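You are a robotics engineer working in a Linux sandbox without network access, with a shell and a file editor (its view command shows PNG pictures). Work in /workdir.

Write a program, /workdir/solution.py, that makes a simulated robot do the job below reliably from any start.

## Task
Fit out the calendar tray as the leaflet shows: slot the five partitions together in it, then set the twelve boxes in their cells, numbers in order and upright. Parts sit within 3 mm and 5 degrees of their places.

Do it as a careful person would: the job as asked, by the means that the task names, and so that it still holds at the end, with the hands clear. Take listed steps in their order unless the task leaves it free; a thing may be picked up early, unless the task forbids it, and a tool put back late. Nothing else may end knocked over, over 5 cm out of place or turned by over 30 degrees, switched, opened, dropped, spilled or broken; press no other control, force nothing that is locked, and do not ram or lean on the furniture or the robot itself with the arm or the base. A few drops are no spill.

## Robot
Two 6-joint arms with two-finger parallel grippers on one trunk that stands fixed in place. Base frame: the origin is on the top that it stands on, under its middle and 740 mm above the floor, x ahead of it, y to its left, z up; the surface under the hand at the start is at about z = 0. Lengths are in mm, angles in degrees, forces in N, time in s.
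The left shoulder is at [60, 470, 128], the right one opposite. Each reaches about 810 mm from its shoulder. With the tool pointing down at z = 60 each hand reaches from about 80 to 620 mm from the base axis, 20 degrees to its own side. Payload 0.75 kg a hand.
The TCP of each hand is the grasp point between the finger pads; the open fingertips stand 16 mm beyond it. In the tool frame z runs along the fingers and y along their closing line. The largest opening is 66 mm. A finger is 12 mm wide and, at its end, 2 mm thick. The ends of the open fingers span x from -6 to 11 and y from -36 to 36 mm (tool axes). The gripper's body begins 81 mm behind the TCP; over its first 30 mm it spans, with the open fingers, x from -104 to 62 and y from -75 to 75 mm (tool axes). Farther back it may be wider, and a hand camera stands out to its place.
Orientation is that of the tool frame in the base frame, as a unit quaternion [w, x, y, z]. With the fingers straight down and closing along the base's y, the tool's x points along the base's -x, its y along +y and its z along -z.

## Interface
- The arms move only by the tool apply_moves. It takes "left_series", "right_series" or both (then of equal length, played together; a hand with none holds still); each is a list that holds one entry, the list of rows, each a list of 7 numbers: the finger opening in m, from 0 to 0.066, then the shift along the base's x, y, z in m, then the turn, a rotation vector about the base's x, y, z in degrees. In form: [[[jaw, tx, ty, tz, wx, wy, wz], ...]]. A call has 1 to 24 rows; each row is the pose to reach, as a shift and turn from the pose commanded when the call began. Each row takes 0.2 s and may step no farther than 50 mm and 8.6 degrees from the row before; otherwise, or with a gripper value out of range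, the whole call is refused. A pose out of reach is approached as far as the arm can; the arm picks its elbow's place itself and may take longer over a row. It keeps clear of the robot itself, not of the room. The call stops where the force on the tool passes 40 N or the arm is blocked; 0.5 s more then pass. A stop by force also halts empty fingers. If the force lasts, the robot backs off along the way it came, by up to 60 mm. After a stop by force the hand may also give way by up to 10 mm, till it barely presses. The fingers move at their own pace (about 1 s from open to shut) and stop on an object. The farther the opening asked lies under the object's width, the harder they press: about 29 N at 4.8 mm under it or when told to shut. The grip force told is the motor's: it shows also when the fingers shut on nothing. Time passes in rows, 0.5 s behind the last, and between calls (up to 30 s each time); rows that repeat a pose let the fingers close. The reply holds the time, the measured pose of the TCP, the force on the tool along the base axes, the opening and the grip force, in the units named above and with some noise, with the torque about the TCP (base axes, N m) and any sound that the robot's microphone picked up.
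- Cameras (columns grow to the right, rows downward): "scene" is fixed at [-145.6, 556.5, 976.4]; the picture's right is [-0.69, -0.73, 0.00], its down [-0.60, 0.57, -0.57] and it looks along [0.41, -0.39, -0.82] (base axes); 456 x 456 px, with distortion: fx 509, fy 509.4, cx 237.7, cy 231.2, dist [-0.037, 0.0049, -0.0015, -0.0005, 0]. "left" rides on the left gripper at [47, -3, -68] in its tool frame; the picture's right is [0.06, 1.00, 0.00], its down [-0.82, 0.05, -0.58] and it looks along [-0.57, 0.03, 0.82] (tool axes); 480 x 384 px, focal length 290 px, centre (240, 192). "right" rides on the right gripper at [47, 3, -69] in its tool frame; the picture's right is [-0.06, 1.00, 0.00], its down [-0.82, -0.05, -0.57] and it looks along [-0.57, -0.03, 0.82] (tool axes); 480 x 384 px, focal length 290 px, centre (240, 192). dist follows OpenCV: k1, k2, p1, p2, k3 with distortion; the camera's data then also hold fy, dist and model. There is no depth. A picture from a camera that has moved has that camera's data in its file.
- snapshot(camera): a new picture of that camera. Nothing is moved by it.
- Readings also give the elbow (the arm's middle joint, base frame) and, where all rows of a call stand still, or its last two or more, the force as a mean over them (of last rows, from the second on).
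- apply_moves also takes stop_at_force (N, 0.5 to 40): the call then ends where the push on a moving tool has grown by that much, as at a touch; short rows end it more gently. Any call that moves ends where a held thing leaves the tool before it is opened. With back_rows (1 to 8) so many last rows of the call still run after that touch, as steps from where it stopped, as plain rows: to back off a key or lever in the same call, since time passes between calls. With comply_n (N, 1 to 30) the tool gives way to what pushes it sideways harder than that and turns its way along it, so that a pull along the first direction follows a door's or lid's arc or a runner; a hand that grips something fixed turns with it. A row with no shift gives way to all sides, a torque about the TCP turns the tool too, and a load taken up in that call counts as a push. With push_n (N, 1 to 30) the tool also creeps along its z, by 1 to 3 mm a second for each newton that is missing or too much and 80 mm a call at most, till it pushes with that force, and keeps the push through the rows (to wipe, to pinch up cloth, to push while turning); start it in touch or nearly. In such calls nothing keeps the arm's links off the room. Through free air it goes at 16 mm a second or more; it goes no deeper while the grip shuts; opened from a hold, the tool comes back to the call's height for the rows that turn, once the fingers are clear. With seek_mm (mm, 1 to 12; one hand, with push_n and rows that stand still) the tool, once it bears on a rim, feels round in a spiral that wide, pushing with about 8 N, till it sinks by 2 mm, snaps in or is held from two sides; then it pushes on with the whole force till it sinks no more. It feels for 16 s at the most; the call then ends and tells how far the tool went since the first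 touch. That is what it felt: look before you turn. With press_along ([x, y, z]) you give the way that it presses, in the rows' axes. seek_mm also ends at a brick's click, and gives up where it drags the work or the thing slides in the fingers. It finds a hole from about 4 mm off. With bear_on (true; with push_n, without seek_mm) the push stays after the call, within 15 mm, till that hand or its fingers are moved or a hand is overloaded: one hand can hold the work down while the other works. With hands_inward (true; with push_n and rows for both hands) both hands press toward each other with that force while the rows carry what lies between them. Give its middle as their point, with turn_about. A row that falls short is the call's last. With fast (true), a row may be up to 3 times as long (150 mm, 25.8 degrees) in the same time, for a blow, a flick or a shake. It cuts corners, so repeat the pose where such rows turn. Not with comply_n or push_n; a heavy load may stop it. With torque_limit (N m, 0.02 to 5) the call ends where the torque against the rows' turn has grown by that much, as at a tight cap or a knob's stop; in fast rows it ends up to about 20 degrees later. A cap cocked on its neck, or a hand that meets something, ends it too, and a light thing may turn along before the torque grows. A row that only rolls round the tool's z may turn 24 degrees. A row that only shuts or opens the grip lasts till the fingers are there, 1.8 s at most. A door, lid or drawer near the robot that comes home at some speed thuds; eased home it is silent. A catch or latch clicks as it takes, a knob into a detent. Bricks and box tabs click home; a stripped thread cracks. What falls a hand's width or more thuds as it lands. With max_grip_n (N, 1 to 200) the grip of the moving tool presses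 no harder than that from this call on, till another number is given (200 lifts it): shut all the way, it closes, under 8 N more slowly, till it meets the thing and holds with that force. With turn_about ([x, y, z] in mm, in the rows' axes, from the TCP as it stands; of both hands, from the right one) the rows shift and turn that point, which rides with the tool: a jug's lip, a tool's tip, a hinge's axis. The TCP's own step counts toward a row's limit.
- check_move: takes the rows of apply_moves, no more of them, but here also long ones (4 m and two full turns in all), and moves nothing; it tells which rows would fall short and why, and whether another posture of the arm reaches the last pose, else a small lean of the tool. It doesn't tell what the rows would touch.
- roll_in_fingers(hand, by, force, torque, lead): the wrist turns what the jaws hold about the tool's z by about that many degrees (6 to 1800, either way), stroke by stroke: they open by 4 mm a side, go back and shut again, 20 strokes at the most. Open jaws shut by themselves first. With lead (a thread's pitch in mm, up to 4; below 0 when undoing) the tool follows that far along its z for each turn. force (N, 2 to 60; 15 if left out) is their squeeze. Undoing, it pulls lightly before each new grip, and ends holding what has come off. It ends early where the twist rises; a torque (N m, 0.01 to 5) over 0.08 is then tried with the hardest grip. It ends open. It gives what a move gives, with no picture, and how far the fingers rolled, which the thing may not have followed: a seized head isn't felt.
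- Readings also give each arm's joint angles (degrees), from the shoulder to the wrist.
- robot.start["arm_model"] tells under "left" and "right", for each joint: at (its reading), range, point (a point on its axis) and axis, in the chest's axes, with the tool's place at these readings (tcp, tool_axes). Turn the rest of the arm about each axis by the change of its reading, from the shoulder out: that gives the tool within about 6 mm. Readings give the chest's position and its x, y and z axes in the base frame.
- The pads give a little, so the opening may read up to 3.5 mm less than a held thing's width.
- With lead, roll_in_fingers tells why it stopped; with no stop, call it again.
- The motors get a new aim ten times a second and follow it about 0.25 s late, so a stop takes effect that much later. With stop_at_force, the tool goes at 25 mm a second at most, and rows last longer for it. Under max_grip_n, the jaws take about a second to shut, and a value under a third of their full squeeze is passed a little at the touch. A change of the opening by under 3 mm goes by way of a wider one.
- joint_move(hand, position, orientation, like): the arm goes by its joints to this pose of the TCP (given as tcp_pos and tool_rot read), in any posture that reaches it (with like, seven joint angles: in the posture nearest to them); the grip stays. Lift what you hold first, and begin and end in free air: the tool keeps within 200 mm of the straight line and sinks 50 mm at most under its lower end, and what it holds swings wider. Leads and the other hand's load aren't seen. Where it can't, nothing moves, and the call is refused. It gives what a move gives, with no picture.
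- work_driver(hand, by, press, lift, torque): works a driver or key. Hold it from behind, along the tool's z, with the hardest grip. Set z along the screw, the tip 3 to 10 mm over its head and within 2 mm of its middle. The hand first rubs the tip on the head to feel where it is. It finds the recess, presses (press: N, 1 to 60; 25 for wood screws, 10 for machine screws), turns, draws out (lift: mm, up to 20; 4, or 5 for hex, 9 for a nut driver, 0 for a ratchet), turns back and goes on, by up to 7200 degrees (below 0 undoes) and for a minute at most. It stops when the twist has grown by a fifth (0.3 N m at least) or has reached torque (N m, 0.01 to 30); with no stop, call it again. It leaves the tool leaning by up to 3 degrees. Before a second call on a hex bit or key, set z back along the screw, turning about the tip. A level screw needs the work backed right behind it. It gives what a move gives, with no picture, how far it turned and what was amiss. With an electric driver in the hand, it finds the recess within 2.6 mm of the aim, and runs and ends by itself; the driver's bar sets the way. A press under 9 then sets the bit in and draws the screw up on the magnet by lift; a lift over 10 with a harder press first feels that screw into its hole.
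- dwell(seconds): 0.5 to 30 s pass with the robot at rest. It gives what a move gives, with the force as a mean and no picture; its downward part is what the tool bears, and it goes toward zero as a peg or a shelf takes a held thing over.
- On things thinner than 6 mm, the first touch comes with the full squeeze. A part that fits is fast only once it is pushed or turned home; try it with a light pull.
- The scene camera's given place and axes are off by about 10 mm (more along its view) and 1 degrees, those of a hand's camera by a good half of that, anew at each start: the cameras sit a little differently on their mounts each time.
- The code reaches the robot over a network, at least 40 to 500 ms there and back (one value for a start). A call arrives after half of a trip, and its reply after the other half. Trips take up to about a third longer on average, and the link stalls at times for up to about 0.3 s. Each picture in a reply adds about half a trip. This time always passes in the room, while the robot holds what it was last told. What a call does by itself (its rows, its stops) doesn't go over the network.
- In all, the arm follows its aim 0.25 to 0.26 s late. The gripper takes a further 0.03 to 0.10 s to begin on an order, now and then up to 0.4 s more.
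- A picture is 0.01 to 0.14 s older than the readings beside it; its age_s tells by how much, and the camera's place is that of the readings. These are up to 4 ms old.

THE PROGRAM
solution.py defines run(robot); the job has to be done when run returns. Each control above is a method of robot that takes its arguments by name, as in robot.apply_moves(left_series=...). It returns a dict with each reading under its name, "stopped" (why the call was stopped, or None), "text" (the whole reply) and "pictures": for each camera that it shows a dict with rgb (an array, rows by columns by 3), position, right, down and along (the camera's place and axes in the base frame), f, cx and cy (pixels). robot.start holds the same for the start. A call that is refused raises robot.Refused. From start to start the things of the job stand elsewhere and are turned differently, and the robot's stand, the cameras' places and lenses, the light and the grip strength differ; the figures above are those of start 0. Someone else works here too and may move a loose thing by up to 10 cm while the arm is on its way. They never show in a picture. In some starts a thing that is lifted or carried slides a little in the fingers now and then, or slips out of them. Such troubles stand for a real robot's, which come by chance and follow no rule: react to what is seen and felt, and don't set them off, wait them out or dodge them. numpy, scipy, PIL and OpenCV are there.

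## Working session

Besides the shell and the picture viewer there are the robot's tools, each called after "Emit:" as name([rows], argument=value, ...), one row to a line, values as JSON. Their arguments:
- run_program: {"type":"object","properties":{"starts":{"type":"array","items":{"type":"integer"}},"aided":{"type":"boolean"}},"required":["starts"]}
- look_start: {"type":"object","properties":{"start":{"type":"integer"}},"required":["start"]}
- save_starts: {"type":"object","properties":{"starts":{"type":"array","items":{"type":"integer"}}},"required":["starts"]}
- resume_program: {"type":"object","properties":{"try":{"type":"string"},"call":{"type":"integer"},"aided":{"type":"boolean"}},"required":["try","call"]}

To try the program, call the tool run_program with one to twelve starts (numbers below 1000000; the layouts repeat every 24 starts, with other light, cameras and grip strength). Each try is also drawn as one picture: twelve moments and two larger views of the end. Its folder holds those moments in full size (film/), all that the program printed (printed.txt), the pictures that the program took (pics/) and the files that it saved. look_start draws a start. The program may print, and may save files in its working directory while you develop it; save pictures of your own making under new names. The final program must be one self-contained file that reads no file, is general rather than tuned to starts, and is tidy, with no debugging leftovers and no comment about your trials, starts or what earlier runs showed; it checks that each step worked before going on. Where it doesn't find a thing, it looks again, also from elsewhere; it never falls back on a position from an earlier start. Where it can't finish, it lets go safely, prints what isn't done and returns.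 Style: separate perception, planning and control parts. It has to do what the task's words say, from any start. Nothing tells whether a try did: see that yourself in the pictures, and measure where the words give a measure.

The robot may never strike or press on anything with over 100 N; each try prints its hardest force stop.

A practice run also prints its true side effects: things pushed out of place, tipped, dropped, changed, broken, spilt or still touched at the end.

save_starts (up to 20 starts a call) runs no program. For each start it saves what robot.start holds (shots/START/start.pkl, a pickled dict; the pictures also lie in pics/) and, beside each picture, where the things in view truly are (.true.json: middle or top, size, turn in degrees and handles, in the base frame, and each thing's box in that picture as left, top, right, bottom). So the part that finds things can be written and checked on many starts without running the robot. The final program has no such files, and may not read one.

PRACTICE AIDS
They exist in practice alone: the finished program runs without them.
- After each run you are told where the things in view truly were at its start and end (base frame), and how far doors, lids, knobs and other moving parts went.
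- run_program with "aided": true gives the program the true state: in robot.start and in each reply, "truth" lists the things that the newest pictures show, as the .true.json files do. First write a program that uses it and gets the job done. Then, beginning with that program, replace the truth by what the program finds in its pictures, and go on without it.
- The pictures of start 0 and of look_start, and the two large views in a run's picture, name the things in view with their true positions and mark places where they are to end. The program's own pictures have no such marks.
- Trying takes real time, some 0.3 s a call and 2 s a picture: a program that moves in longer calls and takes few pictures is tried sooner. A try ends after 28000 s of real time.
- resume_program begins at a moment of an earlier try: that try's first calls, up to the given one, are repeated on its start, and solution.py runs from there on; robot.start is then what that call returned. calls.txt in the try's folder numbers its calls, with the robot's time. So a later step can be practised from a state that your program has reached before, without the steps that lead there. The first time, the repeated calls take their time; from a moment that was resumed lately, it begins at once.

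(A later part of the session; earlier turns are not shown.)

Emit:
run_program(starts=[401,403,405,407,409,411,413,415,417,419,421,423], aided=true)

```text
start 401: the program ran to its end; ended at 1490 s after 718 calls; force stops 0; side effects: none; picture: runs/040_start401/film.png
truly, at the start (base frame, mm): long partition middle [419.0, 396.0, 21.0], turned -108.0 degrees; long partition middle [453.0, 385.0, 21.0], turned -108.0 degrees; short partition middle [379.0, -192.0, 21.0], turned -89.0 degrees; short partition middle [415.0, -191.0, 21.0], turned -89.0 degrees; short partition middle [451.0, -191.0, 21.0], turned -89.0 degrees; number one box middle [474.0, 14.0, 26.0], turned 9.0 degrees; number two box middle [247.0, 261.0, 26.0], turned 7.0 degrees; number three box middle [166.0, -320.0, 26.0], turned -121.0 degrees; number four box middle [563.0, -192.0, 26.0], turned 77.0 degrees; number five box middle [187.0, 86.0, 26.0], turned 32.0 degrees; number six box middle [338.0, -329.0, 26.0], turned -95.0 degrees; number seven box middle [325.0, 541.0, 26.0], turned 179.0 degrees; number eight box middle [147.0, 201.0, 26.0], turned -37.0 degrees; number nine box middle [149.0, 12.0, 26.0], turned 1.0 degrees; number ten box middle [185.0, 332.0, 26.0], turned -179.0 degrees; number eleven box middle [106.0, -186.0, 26.0], turned 141.0 degrees
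truly, at the end (base frame, mm): long partition middle [348.0, 69.0, 26.0], turned 90.0 degrees; long partition middle [301.0, 69.0, 26.0], turned 90.0 degrees; short partition middle [324.0, 129.0, 26.0], turned 180.0 degrees; short partition middle [324.0, 69.0, 26.0], turned -180.0 degrees; short partition middle [324.0, 11.0, 26.0], turned -180.0 degrees; number one box middle [374.0, 153.0, 36.0], turned -90.0 degrees; number two box middle [374.0, 99.0, 36.0], turned -90.0 degrees; number three box middle [375.0, 40.0, 36.0], turned -90.0 degrees; number four box middle [374.0, -14.0, 36.0], turned -90.0 degrees; number five box middle [324.0, 153.0, 36.0], turned -90.0 degrees; number six box middle [323.0, 99.0, 36.0], turned -90.0 degrees; number seven box middle [324.0, 40.0, 36.0], turned -90.0 degrees; number eight box middle [324.0, -14.0, 36.0], turned -90.0 degrees; number nine box middle [275.0, 153.0, 36.0], turned -90.0 degrees; number ten box middle [275.0, 98.0, 36.0], turned -90.0 degrees; number eleven box middle [275.0, 40.0, 36.0], turned -90.0 degrees
The tray is fitted out.
free 0 calls 718 cpu 87 {'B0+': 12, 'P0+': 6, 'P0-': 1, 'P1+': 1, 'insp6': 1, 'insp9': 1, 'search': 1}

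start 403: the program ran to its end; ended at 1240 s after 615 calls; force stops 0; side effects: none; picture: runs/040_start403/film.png
truly, at the start (base frame, mm): long partition middle [381.0, 235.0, 21.0], turned -89.0 degrees; long partition middle [417.0, 236.0, 21.0], turned -89.0 degrees; short partition middle [388.0, -326.0, 21.0], turned -92.0 degrees; short partition middle [424.0, -327.0, 21.0], turned -92.0 degrees; short partition middle [460.0, -329.0, 21.0], turned -92.0 degrees; number one box middle [312.0, -225.0, 26.0], turned -165.0 degrees; number two box middle [60.0, 246.0, 26.0], turned 150.0 degrees; number three box middle [260.0, -324.0, 26.0], turned 74.0 degrees; number four box middle [148.0, -332.0, 26.0], turned 16.0 degrees; number five box middle [88.0, -24.0, 26.0], turned -119.0 degrees; number six box middle [213.0, -410.0, 26.0], turned -96.0 degrees; number seven box middle [128.0, 136.0, 26.0], turned 21.0 degrees; number eight box middle [215.0, 337.0, 26.0], turned 110.0 degrees; number nine box middle [130.0, -213.0, 26.0], turned 3.0 degrees; number ten box middle [190.0, 244.0, 26.0], turned -133.0 degrees; number eleven box middle [347.0, -516.0, 26.0], turned 16.0 degrees
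truly, at the end (base frame, mm): long partition middle [252.0, -31.0, 26.0], turned 90.0 degrees; long partition middle [299.0, -31.0, 26.0], turned 90.0 degrees; short partition middle [276.0, -90.0, 26.0], turned 180.0 degrees; short partition middle [276.0, 28.0, 26.0], turned 180.0 degrees; short partition middle [276.0, -31.0, 26.0], turned 180.0 degrees; number one box middle [326.0, 52.0, 36.0], turned -90.0 degrees; number two box middle [326.0, -2.0, 36.0], turned -90.0 degrees; number three box middle [326.0, -60.0, 36.0], turned -90.0 degrees; number four box middle [325.0, -115.0, 36.0], turned -90.0 degrees; number five box middle [277.0, 52.0, 36.0], turned -90.0 degrees; number six box middle [277.0, -1.0, 36.0], turned -90.0 degrees; number seven box middle [276.0, -60.0, 36.0], turned -90.0 degrees; number eight box middle [275.0, -115.0, 36.0], turned -90.0 degrees; number nine box middle [225.0, 53.0, 36.0], turned -90.0 degrees; number ten box middle [227.0, -2.0, 36.0], turned -90.0 degrees; number eleven box middle [225.0, -60.0, 36.0], turned -90.0 degrees
box 6: it isn't where it was
The tray is fitted out.
free 0 calls 615 cpu 72 {'B0+': 12, 'P0+': 5, 'insp7': 2, 'notthere': 1, 'search': 1, 'unconfirmed': 1}

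start 405: the program ran to its end; ended at 1424 s after 680 calls; force stops 0; side effects: none; picture: runs/040_start405/film.png
truly, at the start (base frame, mm): long partition middle [458.0, 409.0, 21.0], turned -98.0 degrees; long partition middle [493.0, 404.0, 21.0], turned -98.0 degrees; short partition middle [411.0, -202.0, 21.0], turned -95.0 degrees; short partition middle [447.0, -205.0, 21.0], turned -95.0 degrees; short partition middle [483.0, -208.0, 21.0], turned -95.0 degrees; number one box middle [178.0, 9.0, 26.0], turned -156.0 degrees; number two box middle [110.0, 189.0, 26.0], turned 110.0 degrees; number three box middle [166.0, -185.0, 26.0], turned 180.0 degrees; number four box middle [474.0, -24.0, 26.0], turned 120.0 degrees; number five box middle [282.0, 388.0, 26.0], turned 153.0 degrees; number six box middle [145.0, -273.0, 26.0], turned 110.0 degrees; number seven box middle [351.0, 599.0, 26.0], turned -174.0 degrees; number eight box middle [479.0, 138.0, 26.0], turned 84.0 degrees; number nine box middle [406.0, -450.0, 26.0], turned -170.0 degrees; number ten box middle [255.0, 293.0, 26.0], turned -145.0 degrees; number eleven box middle [293.0, -176.0, 26.0], turned 147.0 degrees
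truly, at the end (base frame, mm): long partition middle [301.0, 70.0, 26.0], turned 90.0 degrees; long partition middle [348.0, 70.0, 26.0], turned 90.0 degrees; short partition middle [325.0, 129.0, 26.0], turned 180.0 degrees; short partition middle [324.0, 71.0, 26.0], turned 180.0 degrees; short partition middle [324.0, 11.0, 26.0], turned 180.0 degrees; number one box middle [374.0, 154.0, 36.0], turned -90.0 degrees; number two box middle [375.0, 100.0, 36.0], turned -90.0 degrees; number three box middle [374.0, 41.0, 36.0], turned -90.0 degrees; number four box middle [374.0, -13.0, 36.0], turned -89.0 degrees; number five box middle [325.0, 154.0, 36.0], turned -90.0 degrees; number six box middle [324.0, 100.0, 36.0], turned -90.0 degrees; number seven box middle [324.0, 41.0, 36.0], turned -90.0 degrees; number eight box middle [325.0, -14.0, 36.0], turned -90.0 degrees; number nine box middle [275.0, 155.0, 36.0], turned -90.0 degrees; number ten box middle [275.0, 100.0, 36.0], turned -90.0 degrees; number eleven box middle [275.0, 41.0, 36.0], turned -90.0 degrees
The tray is fitted out.
free 0 calls 680 cpu 69 {'B0+': 12, 'P0+': 6, 'P0-': 1, 'P1+': 1, 'insp6': 2}

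start 407: the program ran to its end; ended at 1661 s after 771 calls; force stops 0; side effects: none; picture: runs/040_start407/film.png
truly, at the start (base frame, mm): long partition middle [425.0, 244.0, 21.0], turned -106.0 degrees; long partition middle [460.0, 234.0, 21.0], turned -106.0 degrees; short partition middle [423.0, -309.0, 21.0], turned -86.0 degrees; short partition middle [459.0, -307.0, 21.0], turned -86.0 degrees; short partition middle [495.0, -304.0, 21.0], turned -86.0 degrees; number one box middle [175.0, -188.0, 26.0], turned 143.0 degrees; number two box middle [279.0, 245.0, 26.0], turned 127.0 degrees; number three box middle [336.0, -244.0, 26.0], turned -92.0 degrees; number four box middle [475.0, 45.0, 26.0], turned -56.0 degrees; number five box middle [175.0, 213.0, 26.0], turned -54.0 degrees; number six box middle [209.0, -301.0, 26.0], turned -163.0 degrees; number seven box middle [159.0, 56.0, 26.0], turned 81.0 degrees; number eight box middle [267.0, 389.0, 26.0], turned -126.0 degrees; number nine box middle [342.0, -406.0, 26.0], turned -57.0 degrees; number ten box middle [105.0, 328.0, 26.0], turned -36.0 degrees; number eleven box middle [195.0, -404.0, 26.0], turned -159.0 degrees
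truly, at the end (base frame, mm): long partition middle [301.0, -31.0, 26.0], turned 90.0 degrees; long partition middle [348.0, -31.0, 26.0], turned 90.0 degrees; short partition middle [324.0, -31.0, 26.0], turned 180.0 degrees; short partition middle [324.0, 28.0, 26.0], turned 180.0 degrees; short partition middle [324.0, -89.0, 26.0], turned 180.0 degrees; number one box middle [375.0, 53.0, 36.0], turned -90.0 degrees; number two box middle [375.0, -1.0, 36.0], turned -90.0 degrees; number three box middle [375.0, -60.0, 36.0], turned -90.0 degrees; number four box middle [373.0, -115.0, 36.0], turned -90.0 degrees; number five box middle [324.0, 53.0, 36.0], turned -90.0 degrees; number six box middle [324.0, -1.0, 36.0], turned -91.0 degrees; number seven box middle [325.0, -60.0, 36.0], turned -90.0 degrees; number eight box middle [324.0, -114.0, 36.0], turned -90.0 degrees; number nine box middle [275.0, 53.0, 36.0], turned -90.0 degrees; number ten box middle [274.0, -1.0, 36.0], turned -90.0 degrees; number eleven box middle [275.0, -60.0, 36.0], turned -90.0 degrees
box 1: it won't go in
box 2: the move was stopped: stopped in row 6 (left hand): the held thing left the tool; the commanded pose is now the measured one
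box 7: it isn't where it was
The tray is fitted out.
free 0 calls 771 cpu 90 {'B0+': 12, 'B0-': 1, 'B1-': 1, 'B2-': 1, 'B3-': 1, 'B4-': 1, 'B5-': 1, 'P0+': 4, 'P0-': 1, 'P1-': 1, 'P2+': 1, 'insp19': 1, 'insp9': 1, 'notthere': 1, 'pressb': 1, 'search': 1, 'unconfirmed': 1, 'unsure': 24}

start 409: the program ran to its end; ended at 1345 s after 660 calls; force stops 0; side effects: none; picture: runs/040_start409/film.png
truly, at the start (base frame, mm): long partition middle [372.0, 277.0, 21.0], turned -95.0 degrees; long partition middle [407.0, 274.0, 21.0], turned -95.0 degrees; short partition middle [401.0, -309.0, 21.0], turned -102.0 degrees; short partition middle [436.0, -317.0, 21.0], turned -102.0 degrees; short partition middle [471.0, -324.0, 21.0], turned -102.0 degrees; number one box middle [289.0, -364.0, 26.0], turned -82.0 degrees; number two box middle [99.0, 35.0, 26.0], turned -128.0 degrees; number three box middle [165.0, -345.0, 26.0], turned -122.0 degrees; number five box middle [111.0, -52.0, 26.0], turned 57.0 degrees; number six box middle [174.0, -214.0, 26.0], turned 80.0 degrees; number seven box middle [158.0, 216.0, 26.0], turned -47.0 degrees; number eight box middle [204.0, 302.0, 26.0], turned 75.0 degrees; number nine box middle [454.0, -462.0, 26.0], turned -109.0 degrees; number ten box middle [297.0, 448.0, 26.0], turned 6.0 degrees; number eleven box middle [283.0, -447.0, 26.0], turned 110.0 degrees; number twelve box middle [48.0, 302.0, 26.0], turned 160.0 degrees
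truly, at the end (base frame, mm): long partition middle [349.0, -31.0, 26.0], turned 90.0 degrees; long partition middle [302.0, -31.0, 26.0], turned 90.0 degrees; short partition middle [326.0, -30.0, 26.0], turned 180.0 degrees; short partition middle [325.0, 28.0, 26.0], turned -180.0 degrees; short partition middle [325.0, -90.0, 26.0], turned -180.0 degrees; number one box middle [375.0, 53.0, 36.0], turned -90.0 degrees; number two box middle [375.0, -2.0, 36.0], turned -90.0 degrees; number three box middle [376.0, -60.0, 36.0], turned -90.0 degrees; number four box middle [375.0, -115.0, 36.0], turned -90.0 degrees; number five box middle [326.0, 52.0, 36.0], turned -90.0 degrees; number six box middle [326.0, -2.0, 36.0], turned -90.0 degrees; number seven box middle [326.0, -61.0, 36.0], turned -90.0 degrees; number eight box middle [325.0, -115.0, 36.0], turned -90.0 degrees; number nine box middle [276.0, 52.0, 36.0], turned -90.0 degrees; number ten box middle [275.0, -2.0, 36.0], turned -90.0 degrees; number eleven box middle [275.0, -60.0, 36.0], turned -90.0 degrees
The tray is fitted out.
free 0 calls 660 cpu 73 {'B0+': 10, 'B0-': 2, 'B1+': 1, 'B1-': 1, 'B2+': 1, 'P0+': 5, 'insp7': 1, 'insp8': 1, 'search': 1}

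start 411: the program ran to its end; ended at 1581 s after 733 calls; force stops 0; side effects: none; picture: runs/040_start411/film.png
truly, at the start (base frame, mm): long partition middle [441.0, 343.0, 21.0], turned -92.0 degrees; long partition middle [477.0, 342.0, 21.0], turned -92.0 degrees; short partition middle [414.0, -216.0, 21.0], turned -77.0 degrees; short partition middle [449.0, -208.0, 21.0], turned -77.0 degrees; short partition middle [484.0, -201.0, 21.0], turned -77.0 degrees; number one box middle [171.0, -229.0, 26.0], turned 44.0 degrees; number two box middle [196.0, 235.0, 26.0], turned -81.0 degrees; number three box middle [125.0, -346.0, 26.0], turned 91.0 degrees; number four box middle [133.0, 6.0, 26.0], turned -178.0 degrees; number five box middle [304.0, 284.0, 26.0], turned 75.0 degrees; number six box middle [304.0, -200.0, 26.0], turned 84.0 degrees; number seven box middle [197.0, 548.0, 26.0], turned -46.0 degrees; number eight box middle [220.0, 381.0, 26.0], turned -20.0 degrees; number nine box middle [447.0, -46.0, 26.0], turned -178.0 degrees; number ten box middle [364.0, 497.0, 26.0], turned -82.0 degrees; number twelve box middle [274.0, 478.0, 26.0], turned -6.0 degrees
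truly, at the end (base frame, mm): long partition middle [301.0, 69.0, 26.0], turned 90.0 degrees; long partition middle [348.0, 69.0, 26.0], turned 90.0 degrees; short partition middle [325.0, 128.0, 26.0], turned -180.0 degrees; short partition middle [325.0, 70.0, 26.0], turned -180.0 degrees; short partition middle [325.0, 10.0, 26.0], turned -180.0 degrees; number one box middle [375.0, 153.0, 36.0], turned -90.0 degrees; number two box middle [375.0, 99.0, 36.0], turned -90.0 degrees; number three box middle [375.0, 40.0, 36.0], turned -90.0 degrees; number four box middle [375.0, -14.0, 36.0], turned -90.0 degrees; number five box middle [325.0, 152.0, 36.0], turned -90.0 degrees; number six box middle [325.0, 98.0, 36.0], turned -90.0 degrees; number seven box middle [325.0, 39.0, 36.0], turned -90.0 degrees; number eight box middle [326.0, -14.0, 36.0], turned -90.0 degrees; number nine box middle [274.0, 153.0, 36.0], turned -90.0 degrees; number ten box middle [276.0, 98.0, 36.0], turned -90.0 degrees; number eleven box middle [276.0, 39.0, 36.0], turned -90.0 degrees
The tray is fitted out.
free 0 calls 733 cpu 80 {'B0+': 11, 'B0-': 1, 'B1+': 1, 'P0+': 6, 'P0-': 1, 'P1+': 1, 'insp6': 1, 'insp7': 1, 'otherkind': 1, 'pressb': 1, 'unsure': 4}

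start 413: the program ran to its end; ended at 1481 s after 722 calls; force stops 0; side effects: none; picture: runs/040_start413/film.png
truly, at the start (base frame, mm): long partition middle [448.0, 406.0, 21.0], turned -78.0 degrees; long partition middle [483.0, 413.0, 21.0], turned -78.0 degrees; short partition middle [421.0, -214.0, 21.0], turned -97.0 degrees; short partition middle [457.0, -219.0, 21.0], turned -97.0 degrees; short partition middle [492.0, -223.0, 21.0], turned -97.0 degrees; number one box middle [261.0, -116.0, 26.0], turned 89.0 degrees; number two box middle [84.0, 286.0, 26.0], turned -88.0 degrees; number three box middle [52.0, -302.0, 26.0], turned 74.0 degrees; number four box middle [613.0, -195.0, 26.0], turned 102.0 degrees; number five box middle [462.0, 252.0, 26.0], turned 105.0 degrees; number six box middle [344.0, -397.0, 26.0], turned 115.0 degrees; number seven box middle [96.0, 189.0, 26.0], turned 178.0 degrees; number eight box middle [481.0, 51.0, 26.0], turned 39.0 degrees; number nine box middle [127.0, 51.0, 26.0], turned -48.0 degrees; number ten box middle [330.0, 417.0, 26.0], turned -73.0 degrees; number eleven box middle [302.0, -208.0, 26.0], turned 27.0 degrees
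truly, at the end (base frame, mm): long partition middle [301.0, 71.0, 26.0], turned 90.0 degrees; long partition middle [348.0, 71.0, 26.0], turned 90.0 degrees; short partition middle [324.0, 129.0, 26.0], turned -180.0 degrees; short partition middle [324.0, 71.0, 26.0], turned -180.0 degrees; short partition middle [324.0, 11.0, 26.0], turned 180.0 degrees; number one box middle [373.0, 154.0, 36.0], turned -90.0 degrees; number two box middle [373.0, 100.0, 36.0], turned -90.0 degrees; number three box middle [375.0, 41.0, 36.0], turned -90.0 degrees; number four box middle [375.0, -14.0, 36.0], turned -90.0 degrees; number five box middle [324.0, 154.0, 36.0], turned -90.0 degrees; number six box middle [324.0, 100.0, 36.0], turned -90.0 degrees; number seven box middle [324.0, 41.0, 36.0], turned -90.0 degrees; number eight box middle [325.0, -13.0, 36.0], turned -90.0 degrees; number nine box middle [275.0, 155.0, 36.0], turned -90.0 degrees; number ten box middle [275.0, 100.0, 36.0], turned -90.0 degrees; number eleven box middle [274.0, 41.0, 36.0], turned -90.0 degrees
The tray is fitted out.
free 0 calls 722 cpu 79 {'B0+': 12, 'P0+': 5, 'P0-': 2, 'P1-': 2, 'P2+': 2, 'insp6': 1, 'insp7': 1, 'notthere': 1}

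start 415: the program ran to its end; ended at 1479 s after 738 calls; force stops 0; side effects: none; picture: runs/040_start415/film.png
truly, at the start (base frame, mm): long partition middle [447.0, 310.0, 21.0], turned -90.0 degrees; long partition middle [483.0, 310.0, 21.0], turned -90.0 degrees; short partition middle [413.0, -269.0, 21.0], turned -90.0 degrees; short partition middle [449.0, -269.0, 21.0], turned -90.0 degrees; short partition middle [485.0, -269.0, 21.0], turned -90.0 degrees; number one box middle [254.0, -230.0, 26.0], turned -3.0 degrees; number two box middle [269.0, 506.0, 26.0], turned 87.0 degrees; number three box middle [130.0, -233.0, 26.0], turned 18.0 degrees; number four box middle [148.0, 5.0, 26.0], turned 142.0 degrees; number five box middle [354.0, 241.0, 26.0], turned 77.0 degrees; number six box middle [408.0, -406.0, 26.0], turned 67.0 degrees; number seven box middle [170.0, 122.0, 26.0], turned 42.0 degrees; number eight box middle [475.0, 20.0, 26.0], turned 105.0 degrees; number nine box middle [329.0, -220.0, 26.0], turned -78.0 degrees; number ten box middle [372.0, 472.0, 26.0], turned -19.0 degrees; number eleven box middle [245.0, -341.0, 26.0], turned -48.0 degrees
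truly, at the end (base frame, mm): long partition middle [300.0, 19.0, 26.0], turned 90.0 degrees; long partition middle [347.0, 19.0, 26.0], turned 90.0 degrees; short partition middle [324.0, 79.0, 26.0], turned -180.0 degrees; short partition middle [324.0, 19.0, 26.0], turned -180.0 degrees; short partition middle [324.0, -40.0, 26.0], turned -180.0 degrees; number one box middle [375.0, 103.0, 36.0], turned -90.0 degrees; number two box middle [373.0, 49.0, 36.0], turned -90.0 degrees; number three box middle [375.0, -10.0, 36.0], turned -90.0 degrees; number four box middle [374.0, -64.0, 36.0], turned -90.0 degrees; number five box middle [325.0, 103.0, 36.0], turned -90.0 degrees; number six box middle [323.0, 49.0, 36.0], turned -90.0 degrees; number seven box middle [324.0, -10.0, 36.0], turned -90.0 degrees; number eight box middle [323.0, -65.0, 36.0], turned -89.0 degrees; number nine box middle [274.0, 103.0, 36.0], turned -90.0 degrees; number ten box middle [274.0, 50.0, 36.0], turned -90.0 degrees; number eleven box middle [273.0, -11.0, 36.0], turned -90.0 degrees
box 3: it won't go in
The tray is fitted out.
free 0 calls 738 cpu 77 {'B0+': 12, 'B0-': 1, 'P0+': 5, 'P0-': 1, 'P1+': 1, 'insp7': 1, 'insp9': 1}

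start 417: the program ran to its end; ended at 1480 s after 746 calls; force stops 0; side effects: none; picture: runs/040_start417/film.png
truly, at the start (base frame, mm): long partition middle [438.0, 384.0, 21.0], turned -84.0 degrees; long partition middle [474.0, 388.0, 21.0], turned -84.0 degrees; short partition middle [372.0, -236.0, 21.0], turned -110.0 degrees; short partition middle [406.0, -248.0, 21.0], turned -110.0 degrees; short partition middle [440.0, -261.0, 21.0], turned -110.0 degrees; number one box middle [483.0, 22.0, 26.0], turned 105.0 degrees; number two box middle [314.0, 346.0, 26.0], turned -177.0 degrees; number three box middle [515.0, -374.0, 26.0], turned -176.0 degrees; number four box middle [162.0, -121.0, 26.0], turned 115.0 degrees; number five box middle [192.0, 562.0, 26.0], turned 83.0 degrees; number six box middle [160.0, -317.0, 26.0], turned 24.0 degrees; number seven box middle [251.0, 479.0, 26.0], turned -104.0 degrees; number eight box middle [179.0, 215.0, 26.0], turned -159.0 degrees; number nine box middle [431.0, -416.0, 26.0], turned 51.0 degrees; number ten box middle [361.0, 247.0, 26.0], turned -63.0 degrees; number eleven box middle [237.0, -442.0, 26.0], turned 103.0 degrees
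truly, at the end (base frame, mm): long partition middle [348.0, 69.0, 26.0], turned 90.0 degrees; long partition middle [302.0, 69.0, 26.0], turned 90.0 degrees; short partition middle [325.0, 128.0, 26.0], turned -180.0 degrees; short partition middle [325.0, 69.0, 26.0], turned -180.0 degrees; short partition middle [325.0, 10.0, 26.0], turned -180.0 degrees; number one box middle [374.0, 153.0, 36.0], turned -90.0 degrees; number two box middle [375.0, 99.0, 36.0], turned -89.0 degrees; number three box middle [375.0, 40.0, 36.0], turned -90.0 degrees; number four box middle [375.0, -14.0, 36.0], turned -90.0 degrees; number five box middle [324.0, 153.0, 36.0], turned -90.0 degrees; number six box middle [325.0, 99.0, 36.0], turned -90.0 degrees; number seven box middle [325.0, 40.0, 36.0], turned -90.0 degrees; number eight box middle [326.0, -15.0, 36.0], turned -90.0 degrees; number nine box middle [274.0, 153.0, 36.0], turned -90.0 degrees; number ten box middle [276.0, 98.0, 36.0], turned -90.0 degrees; number eleven box middle [275.0, 40.0, 36.0], turned -90.0 degrees
The tray is fitted out.
free 0 calls 746 cpu 85 {'B0+': 12, 'P0+': 4, 'P0-': 3, 'P1+': 2, 'P1-': 1, 'P2+': 1, 'insp6': 1, 'insp9': 1, 'otherkind': 9}

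start 419: the program ran to its end; ended at 1285 s after 654 calls; force stops 0; side effects: none; picture: runs/040_start419/film.png
truly, at the start (base frame, mm): long partition middle [466.0, 241.0, 21.0], turned -90.0 degrees; long partition middle [502.0, 241.0, 21.0], turned -90.0 degrees; short partition middle [358.0, -346.0, 21.0], turned -64.0 degrees; short partition middle [391.0, -330.0, 21.0], turned -64.0 degrees; short partition middle [423.0, -315.0, 21.0], turned -64.0 degrees; number one box middle [211.0, -415.0, 26.0], turned -52.0 degrees; number two box middle [228.0, 414.0, 26.0], turned -47.0 degrees; number three box middle [487.0, -510.0, 26.0], turned -89.0 degrees; number four box middle [463.0, -159.0, 26.0], turned -174.0 degrees; number five box middle [334.0, 138.0, 26.0], turned 85.0 degrees; number six box middle [172.0, -327.0, 26.0], turned 87.0 degrees; number seven box middle [473.0, -28.0, 26.0], turned -157.0 degrees; number eight box middle [351.0, 231.0, 26.0], turned -101.0 degrees; number nine box middle [133.0, -40.0, 26.0], turned -102.0 degrees; number ten box middle [255.0, 234.0, 26.0], turned -32.0 degrees; number eleven box middle [409.0, -511.0, 26.0], turned 88.0 degrees
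truly, at the end (base frame, mm): long partition middle [301.0, -79.0, 26.0], turned 90.0 degrees; long partition middle [348.0, -79.0, 26.0], turned 90.0 degrees; short partition middle [324.0, -138.0, 26.0], turned 180.0 degrees; short partition middle [324.0, -79.0, 26.0], turned 180.0 degrees; short partition middle [324.0, -20.0, 26.0], turned 180.0 degrees; number one box middle [374.0, 4.0, 36.0], turned -90.0 degrees; number two box middle [375.0, -49.0, 36.0], turned -90.0 degrees; number three box middle [375.0, -109.0, 36.0], turned -90.0 degrees; number four box middle [374.0, -162.0, 36.0], turned -90.0 degrees; number five box middle [324.0, 5.0, 36.0], turned -90.0 degrees; number six box middle [324.0, -50.0, 36.0], turned -90.0 degrees; number seven box middle [324.0, -109.0, 36.0], turned -90.0 degrees; number eight box middle [325.0, -162.0, 36.0], turned -90.0 degrees; number nine box middle [273.0, 5.0, 36.0], turned -90.0 degrees; number ten box middle [274.0, -49.0, 36.0], turned -90.0 degrees; number eleven box middle [274.0, -110.0, 36.0], turned -90.0 degrees
box 1: it isn't where it was
The tray is fitted out.
free 0 calls 654 cpu 71 {'B0+': 12, 'P0+': 5, 'insp13': 1, 'insp7': 1, 'notthere': 1, 'search': 1, 'unconfirmed': 1}

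start 421: the program ran to its end; ended at 1461 s after 639 calls; force stops 0; side effects: none; picture: runs/040_start421/film.png
truly, at the start (base frame, mm): long partition middle [427.0, 233.0, 21.0], turned -85.0 degrees; long partition middle [463.0, 236.0, 21.0], turned -85.0 degrees; short partition middle [437.0, -326.0, 21.0], turned -106.0 degrees; short partition middle [472.0, -336.0, 21.0], turned -106.0 degrees; short partition middle [506.0, -346.0, 21.0], turned -106.0 degrees; number one box middle [305.0, -503.0, 26.0], turned -122.0 degrees; number two box middle [260.0, 346.0, 26.0], turned -174.0 degrees; number three box middle [475.0, -88.0, 26.0], turned -127.0 degrees; number four box middle [178.0, -142.0, 26.0], turned -45.0 degrees; number five box middle [77.0, 106.0, 26.0], turned 66.0 degrees; number six box middle [252.0, -286.0, 26.0], turned -163.0 degrees; number seven box middle [279.0, 208.0, 26.0], turned 161.0 degrees; number eight box middle [465.0, 30.0, 26.0], turned 37.0 degrees; number nine box middle [333.0, -337.0, 26.0], turned 58.0 degrees; number ten box middle [165.0, 342.0, 26.0], turned -156.0 degrees; number eleven box middle [119.0, -279.0, 26.0], turned 16.0 degrees
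truly, at the end (base frame, mm): long partition middle [300.0, -30.0, 26.0], turned 90.0 degrees; long partition middle [348.0, -30.0, 26.0], turned 90.0 degrees; short partition middle [324.0, 29.0, 26.0], turned 180.0 degrees; short partition middle [324.0, -30.0, 26.0], turned -180.0 degrees; short partition middle [324.0, -89.0, 26.0], turned 180.0 degrees; number one box middle [374.0, 54.0, 36.0], turned -90.0 degrees; number two box middle [375.0, 0.0, 36.0], turned -90.0 degrees; number three box middle [375.0, -59.0, 36.0], turned -90.0 degrees; number four box middle [374.0, -113.0, 36.0], turned -90.0 degrees; number five box middle [324.0, 54.0, 36.0], turned -90.0 degrees; number six box middle [324.0, 0.0, 36.0], turned -90.0 degrees; number seven box middle [325.0, -59.0, 36.0], turned -90.0 degrees; number eight box middle [323.0, -114.0, 36.0], turned -90.0 degrees; number nine box middle [274.0, 54.0, 36.0], turned -90.0 degrees; number ten box middle [274.0, 0.0, 36.0], turned -90.0 degrees; number eleven box middle [274.0, -59.0, 36.0], turned -90.0 degrees
box 8: it isn't where it was
The tray is fitted out.
free 0 calls 639 cpu 69 {'B0+': 12, 'P0+': 4, 'P0-': 1, 'P1+': 1, 'insp9': 2, 'notthere': 1, 'unconfirmed': 1}

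start 423: the program ran to its end; ended at 1384 s after 671 calls; force stops 0; side effects: none; picture: runs/040_start423/film.png
truly, at the start (base frame, mm): long partition middle [413.0, 360.0, 21.0], turned -101.0 degrees; long partition middle [449.0, 354.0, 21.0], turned -101.0 degrees; short partition middle [407.0, -222.0, 21.0], turned -76.0 degrees; short partition middle [442.0, -213.0, 21.0], turned -76.0 degrees; short partition middle [477.0, -205.0, 21.0], turned -76.0 degrees; number one box middle [93.0, -222.0, 26.0], turned 122.0 degrees; number two box middle [482.0, 128.0, 26.0], turned -84.0 degrees; number three box middle [270.0, -374.0, 26.0], turned 39.0 degrees; number four box middle [473.0, 41.0, 26.0], turned -47.0 degrees; number five box middle [131.0, 295.0, 26.0], turned 69.0 degrees; number six box middle [307.0, -192.0, 26.0], turned 22.0 degrees; number seven box middle [282.0, 363.0, 26.0], turned 48.0 degrees; number eight box middle [161.0, 87.0, 26.0], turned 20.0 degrees; number nine box middle [142.0, -2.0, 26.0], turned -157.0 degrees; number ten box middle [290.0, 460.0, 26.0], turned 124.0 degrees; number eleven box middle [364.0, -361.0, 26.0], turned -179.0 degrees
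truly, at the end (base frame, mm): long partition middle [350.0, 69.0, 26.0], turned 90.0 degrees; long partition middle [303.0, 69.0, 26.0], turned 90.0 degrees; short partition middle [326.0, 128.0, 26.0], turned 180.0 degrees; short partition middle [326.0, 70.0, 26.0], turned -180.0 degrees; short partition middle [326.0, 10.0, 26.0], turned 180.0 degrees; number one box middle [376.0, 152.0, 36.0], turned -90.0 degrees; number two box middle [376.0, 99.0, 36.0], turned -90.0 degrees; number three box middle [376.0, 40.0, 36.0], turned -90.0 degrees; number four box middle [376.0, -15.0, 36.0], turned -90.0 degrees; number five box middle [326.0, 152.0, 36.0], turned -90.0 degrees; number six box middle [327.0, 98.0, 36.0], turned -90.0 degrees; number seven box middle [327.0, 39.0, 36.0], turned -90.0 degrees; number eight box middle [327.0, -15.0, 36.0], turned -90.0 degrees; number nine box middle [277.0, 152.0, 36.0], turned -90.0 degrees; number ten box middle [277.0, 99.0, 36.0], turned -90.0 degrees; number eleven box middle [276.0, 40.0, 36.0], turned -90.0 degrees
The tray is fitted out.
free 0 calls 671 cpu 70 {'B0+': 12, 'P0+': 7, 'insp16': 1, 'insp6': 1, 'pressb': 1}
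```

```bash
cd /workdir && cp /tmp/solution_plain2.py solution.py; echo 407; grep -E "== .*box 1 |follow|INSERT|TROUBLE" runs/040_start407/dev.txt | awk '/box 1 /{p=1} p' | head -14 | cut -c1-190; ls runs/040_start407/*follow*|head -3; echo 415; grep -B22 -A3 "TROUBLE" runs/040_start415/dev.txt | cut -c1-190; echo 417; grep -E "recognise|close view" runs/040_start417/dev.txt | grep -v partition | cut -c1-120 | head -60
```

```text
407
== [257] box 1 right from [ 174.23 -188.81] 143 to [373.77  51.93] seat grip [ 3.79  4.48 51.61] w 14.0 lean 20 tilt 0 -> 0
  [273] follow 3.0 [  1.    49.27   0.53  11.25   0.69  47.29   0.38 123.84] slid [ 0.67 -0.11 -0.7  -0.21 -0.93 -0.17] rel [ 0.04  1.23 57.75  4.22  4.83 -0.22]
  [273] follow 7.0 [  1.    49.27   0.53  11.25   0.71  47.3    0.37 123.84] slid [ 0.71 -0.1  -0.71 -0.19 -0.98 -0.19] rel [ 0.07  1.24 57.74  4.24  4.77 -0.24]
  [273] follow 7.15 [  1.    49.27   0.53  11.25   0.71  47.29   0.37 123.84] slid [ 0.71 -0.1  -0.72 -0.19 -0.98 -0.19] rel [ 0.07  1.24 57.75  4.24  4.78 -0.25]
  [273] follow 6.85 [  1.    49.27   0.53  11.25   0.71  47.3    0.37 123.84] slid [ 0.72 -0.1  -0.72 -0.19 -1.   -0.19] rel [ 0.09  1.23 57.74  4.24  4.76 -0.25]
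  [273] INSERT FAILED it can't be made out in the hand
  [278] follow 3.0 [  0.95  44.31   0.56  12.2    0.74  45.77   0.35 126.29] slid [ 0.75 -0.21 -0.97 -0.26 -0.95 -0.4 ] rel [-0.12  0.61 57.76  4.52  4.36 -0.59]
  [278] follow 7.0 [  0.95  44.31   0.56  12.2    0.76  45.77   0.35 126.29] slid [ 0.8  -0.21 -1.01 -0.25 -1.02 -0.42] rel [-0.07  0.62 57.75  4.53  4.3  -0.61]
  [278] follow 7.15 [  0.95  44.31   0.56  12.2    0.74  45.77   0.35 126.29] slid [ 0.82 -0.21 -1.03 -0.25 -1.04 -0.43] rel [-0.06  0.62 57.74  4.54  4.28 -0.62]
  [278] follow 6.85 [  0.98  43.32   0.56  12.2    0.76  45.77   0.35 126.28] slid [ 0.78 -0.19 -0.97 -0.23 -1.01 -0.39] rel [-0.09  0.64 57.77  4.55  4.3  -0.58]
  [278] INSERT FAILED it can't be made out in the hand
  [283] follow 3.0 [  1.    47.3    0.84  33.17   0.87  48.33   0.37 127.05] slid [ 1.02 -0.27 -1.16 -0.25 -1.33 -0.51] rel [-0.02 -0.95 56.9   4.02  4.11 -0.51]
  [283] follow 7.0 [  1.    47.3    0.84  33.17   0.87  48.33   0.37 127.05] slid [ 1.1  -0.26 -1.2  -0.23 -1.45 -0.54] rel [ 0.04 -0.94 56.87  4.04  4.   -0.55]
  [283] follow 7.15 [  1.    47.3    0.84  33.17   0.87  48.33   0.37 127.05] slid [ 1.08 -0.26 -1.2  -0.23 -1.41 -0.55] rel [ 0.03 -0.94 56.87  4.04  4.04 -0.55]
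runs/040_start407/273follow3.png
runs/040_start407/273follow7.png
runs/040_start407/278follow3.png
415
  [346] seated box 2 2 [  0.8   87.96   0.93 363.01   0.78   3.95   0.9  200.8 ] rel [-0.3   0.12  1.76  0.22  0.38  0.1 ] sits True
   [348] l at [255.8 348.4 243.2] miss [-0.59 -1.17  3.69  0.38  0.4   0.11] F [ 3 -3  3] 30.1
   [349] r at [ 107.9 -261.2  171.6] miss [-0.73 -0.35 -2.66 -0.77 -0.07  0.22] F [1 4 2] 65.3
  [350] close view box 3 right turn 90
  [350] recognise box 3 -> box 3 True [-0.23 -0.12 -0.66  0.24 -0.99 -0.13]
== [350] box 3 right from [ 133.91 -236.1 ] 18 to [375.37  -9.18] seat grip [ 2.26  5.09 51.93] w 14.0 lean 10 tilt 1 -> 0
   [351] r at [ 132.2 -233.6  103. ] miss [-0.2   1.05  1.29  0.45  0.1   0.47] F [0 0 4] 65.3
  [352] refine box 3 True [ 0.48  0.38 -0.71 -0.04  0.14  0.23]
   [353] r at [ 132.2 -233.9   86.5] miss [-0.05  0.34  1.53  0.32 -0.22  0.31] F [0 1 3] 29.5
   [354] r at [ 131.7 -233.9   74. ] miss [-0.54  0.04  0.07 -0.14 -0.04 -0.04] F [ 0 -1  3] 29.5
   [355] r at [ 131.8 -233.4   62. ] miss [-0.42  0.2   0.11  0.14  0.32  0.08] F [0 0 3] 29.5
   [356] r at [ 132.8 -233.8   54. ] miss [ 0.59 -0.42  0.14  0.34 -0.02 -0.2 ] F [ 0 -1  4] 29.5
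   [357] r at [ 132.8 -233.8   54. ] miss [ 0.59 -0.42  0.14  0.4  -0.16 -0.31] F [ 0 -2  0] 12.9
   [358] r at [ 133.6 -233.1   63.9] miss [ 0.66  0.85 -0.14  0.1  -0.01 -0.28] F [ 0  0 -5] 12.9
   [359] r at [ 133.7 -233.5   90. ] miss [ 0.42  0.82 -0.13  0.19 -0.14 -0.18] F [ 1  1 -6] 12.9
   [361] r at [379.2 -23.7 135.1] miss [ 0.46 -0.74 -2.37  0.37 -0.5  -0.57] F [-2 -3  0] 12.1 rel [-0.45  1.74 71.88  5.28  4.62 -0.54]
   [362] l at [261.3  93.7 197.8] miss [-1.5  -1.11  0.97  0.26  0.08  0.43] F [1 0 3] 66.0
   [363] r at [379.3 -24.1 121.1] miss [ 0.6  -1.28 -2.36  0.09 -0.33 -0.46] F [-2 -1  1] 12.1 rel [ 0.35  1.74 57.81  5.1   4.33 -0.43]
  [365] follow 3.0 [  0.87  65.54   0.98 139.42   0.98  50.71   0.89 184.27] slid [ -6.31  13.89 -10.06  19.89   9.53   4.17] rel [-6.18 15.14 49.28 25.03 13.24  3.42]
  [365] INSERT FAILED it hangs askew in the fingers
   [366] r at [380.3 -23.2 132.3] miss [ 1.02  0.93  1.41  0.21 -0.26  0.02] F [-1 -1 -5] 12.1 rel [-7.36 16.4  60.85 25.3  13.45  3.43]
   [367] r at [380.4 -23.6 143.6] miss [ 1.08  0.66  0.01  0.37 -0.35 -0.21] F [ 0  0 -5] 12.1 rel [-7.19 16.59 72.23 25.41 13.57  3.18]
[367] TROUBLE box 3 it won't go in
   [368] l at [256.5 348.9 240.7] miss [ 0.13 -0.91  1.21 -0.17 -0.07 -0.3 ] F [ 3 -3  2] 66.0
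   [370] r at [ 129.1 -229.6  147.8] miss [-0.77 -0.14  1.05 -0.29  0.13 -0.05] F [2 2 2] 12.1 rel [ 0.52  0.18 82.73 -0.24  0.21 -0.05]
   [371] r at [ 129.3 -228.   122.2] miss [-0.45  1.19  2.17  0.28  0.06  0.18] F [0 0 3] 12.1 rel [ 1.06  1.84 57.11  0.28 -0.03  0.18]
417
  [350] close view box 1 left turn -90
  [350] recognise box 1 -> box 1 True [-1.01  0.29 -0.42 -0.03  1.02  0.  ]
  [380] close view box 9 right turn 90
  [380] recognise box 9 -> box 9 True [ 0.54 -0.63  2.04 -0.61 -0.15 -0.17]
  [384] close view box 9 left turn 91
  [384] recognise box 9 -> box 2 True [ 3.52  0.52 -1.64  0.29  0.   -0.27]
  [387] close view box 2 left turn -60
  [387] recognise box 2 -> box 2 True [ 0.09  1.08  0.36  0.16  0.8  -0.2 ]
  [415] close view box 3 right turn -91
  [415] recognise box 3 -> box 3 True [-0.57 -0.34  1.6   0.46  0.7  -0.19]
  [445] close view box 4 right turn 90
  [445] recognise box 4 -> box 4 True [ 0.03  0.38  0.32  0.15 -0.51 -0.01]
  [476] close view box 5 left turn -88
  [476] recognise box 5 -> box 5 True [0.33 0.36 0.52 0.31 0.55 0.49]
  [507] close view box 6 right turn 89
  [507] recognise box 6 -> box 6 True [ 0.03 -0.93 -0.4  -0.42 -0.49 -0.19]
  [536] close view box 7 left turn 90
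  [536] recognise box 7 -> box 7 True [-0.26  0.16 -0.65  0.4  -0.47  0.24]
  [565] close view box 8 left turn 90
  [565] recognise box 8 -> box 8 True [ 0.2   0.94 -0.92  0.38 -0.27  0.26]
  [595] close view box 9 right turn -60
  [595] recognise box 9 -> box 9 True [ 0.44  1.07  0.35 -0.17  0.53  0.25]
  [647] close view box 10 left turn 91
  [647] recognise box 10 -> box 10 True [-0.38 -0.08  0.57 -0.08 -0.73 -0.21]
  [677] close view box 11 right turn 91
  [677] recognise box 11 -> box 11 True [-0.89 -0.61  0.79 -0.12 -0.11 -0.07]
  [709] close view box 12 left turn 91
  [709] recognise box 12 -> box 12 True [-0.71 -1.02 -0.63 -0.21 -0.29 -0.06]
```

```bash
cd /workdir && grep -E "recognise|close view|update|== .*partition|SEARCH" runs/040_start417/dev.txt | grep -E "partition|SEARCH" | cut -c1-420 | head -50; grep -E "== .*box 1 |follow" runs/040_start407/dev.txt | awk '/box 1 /{n++} n==2' | head -2 | cut -c1-190; ls runs/040_start417/*recognise*; cp runs/040_start407/273follow3.png view/t58.png
```

```text
  [46] update: gone [] new [('box 9', 315, 346, -177, 0.69), ('long partition', 436, 385, 96, 0.94), ('box 10', 359, 246, -63, 1.0), ('box 9', 432, -416, 52, 0.89), ('box 6', 160, -318, 24, 0.93), ('short partition', 373, -234, 70, 0.86), ('long partition', 472, 387, 96, 0.93), ('box 8', 177, 215, -159, 1.0), ('box 11', 237, -443, 103, 1.0), ('short partition', 407, -247, 70, 0.91), ('box 7', 248, 478, -104, 0.9), ('
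  [49] close view long partition left turn 91
  [49] recognise long partition -> short partition True [ 5.3   1.32 -2.3   1.08  0.18  0.1 ]
  [52] close view short partition left turn -59
  [52] recognise short partition -> long partition True [-4.78 -1.84  0.88 -1.14 -0.09  0.  ]
  [55] close view long partition left turn 121
  [55] recognise long partition -> short partition True [ 1.78  2.1  -1.79  0.96 -0.03 -0.11]
  [58] close view short partition left turn -30
  [58] recognise short partition -> long partition True [-1.79 -1.83  2.53 -1.13 -0.02  0.08]
== [58] long partition left from [471.98 387.86] 96 to [299.67  69.56] seat grip [ 3.77  0.   23.7 ] w 3.0 lean 5 tilt 0 -> 0
  [89] close view long partition left turn 91
  [89] recognise long partition -> short partition True [-5.18  1.2  -1.97  0.69  0.03  0.18]
  [92] close view short partition left turn -60
  [92] recognise short partition -> long partition True [ 4.71 -2.12  1.03 -0.84 -0.14  0.34]
  [95] close view long partition left turn 120
  [95] recognise long partition -> short partition True [-21.6    1.75  -0.15   0.81   0.02  -0.45]
  [98] close view short partition left turn -60
  [98] recognise short partition -> long partition True [21.49 -1.38  0.34 -0.89 -0.13  0.51]
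== [98] long partition left from [436.44 384.02] 97 to [346.67  69.73] seat grip [ 3.77  0.   23.7 ] w 3.0 lean 5 tilt 0 -> 0
  [156] close view short partition right turn 89
  [156] recognise short partition -> short partition True [-1.7   1.34 -0.25  0.86 -0.03 -0.09]
== [156] short partition right from [ 371.34 -235.55] 70 to [323.4   10.65] seat grip [-4.52  0.   23.34] w 3.0 lean 10 tilt 1 -> 0
== [187] short partition left from [323.4   10.65] 0 to [322.95 128.64] seat grip [-3.77  0.   23.7 ] w 3.0 lean 5 tilt 0 -> 0
  [233] close view short partition right turn 91
  [233] recognise short partition -> short partition True [-1.22 -0.37  0.67  0.36  0.03 -0.07]
== [233] short partition right from [ 406.5  -248.43] 70 to [323.4   10.65] seat grip [-4.52  0.   23.34] w 3.0 lean 10 tilt 0 -> 0
== [264] short partition left from [323.4   10.65] 0 to [323.17  69.64] seat grip [-3.77  0.   23.7 ] w 3.0 lean 5 tilt 0 -> 0
  [311] close view short partition right turn 89
  [311] recognise short partition -> short partition True [ 1.11 -0.64  0.83  0.85  0.08  0.09]
== [311] short partition right from [ 441.67 -260.45] 70 to [323.4   10.65] seat grip [-4.52  0.   23.34] w 3.0 lean 10 tilt 1 -> 0
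== [315] box 1 right from [ 172.24 -189.14] 143 to [373.77  51.93] seat grip [ 5.81  7.98 51.61] w 14.0 lean 21 tilt 1 -> 0
  [332] follow 3.0 [  0.87  47.67   0.94  81.33   0.78  50.46   0.56 122.26] slid [ 0.73 -0.73 -0.18 -0.24 -0.71  0.39] rel [ 0.63  0.38 58.1   3.91  4.49  0.79]
runs/040_start417/384recognise.png
runs/040_start417/49recognise.png
runs/040_start417/52recognise.png
runs/040_start417/55recognise.png
runs/040_start417/58recognise.png
runs/040_start417/89recognise.png
runs/040_start417/92recognise.png
runs/040_start417/95recognise.png
runs/040_start417/98recognise.png
```

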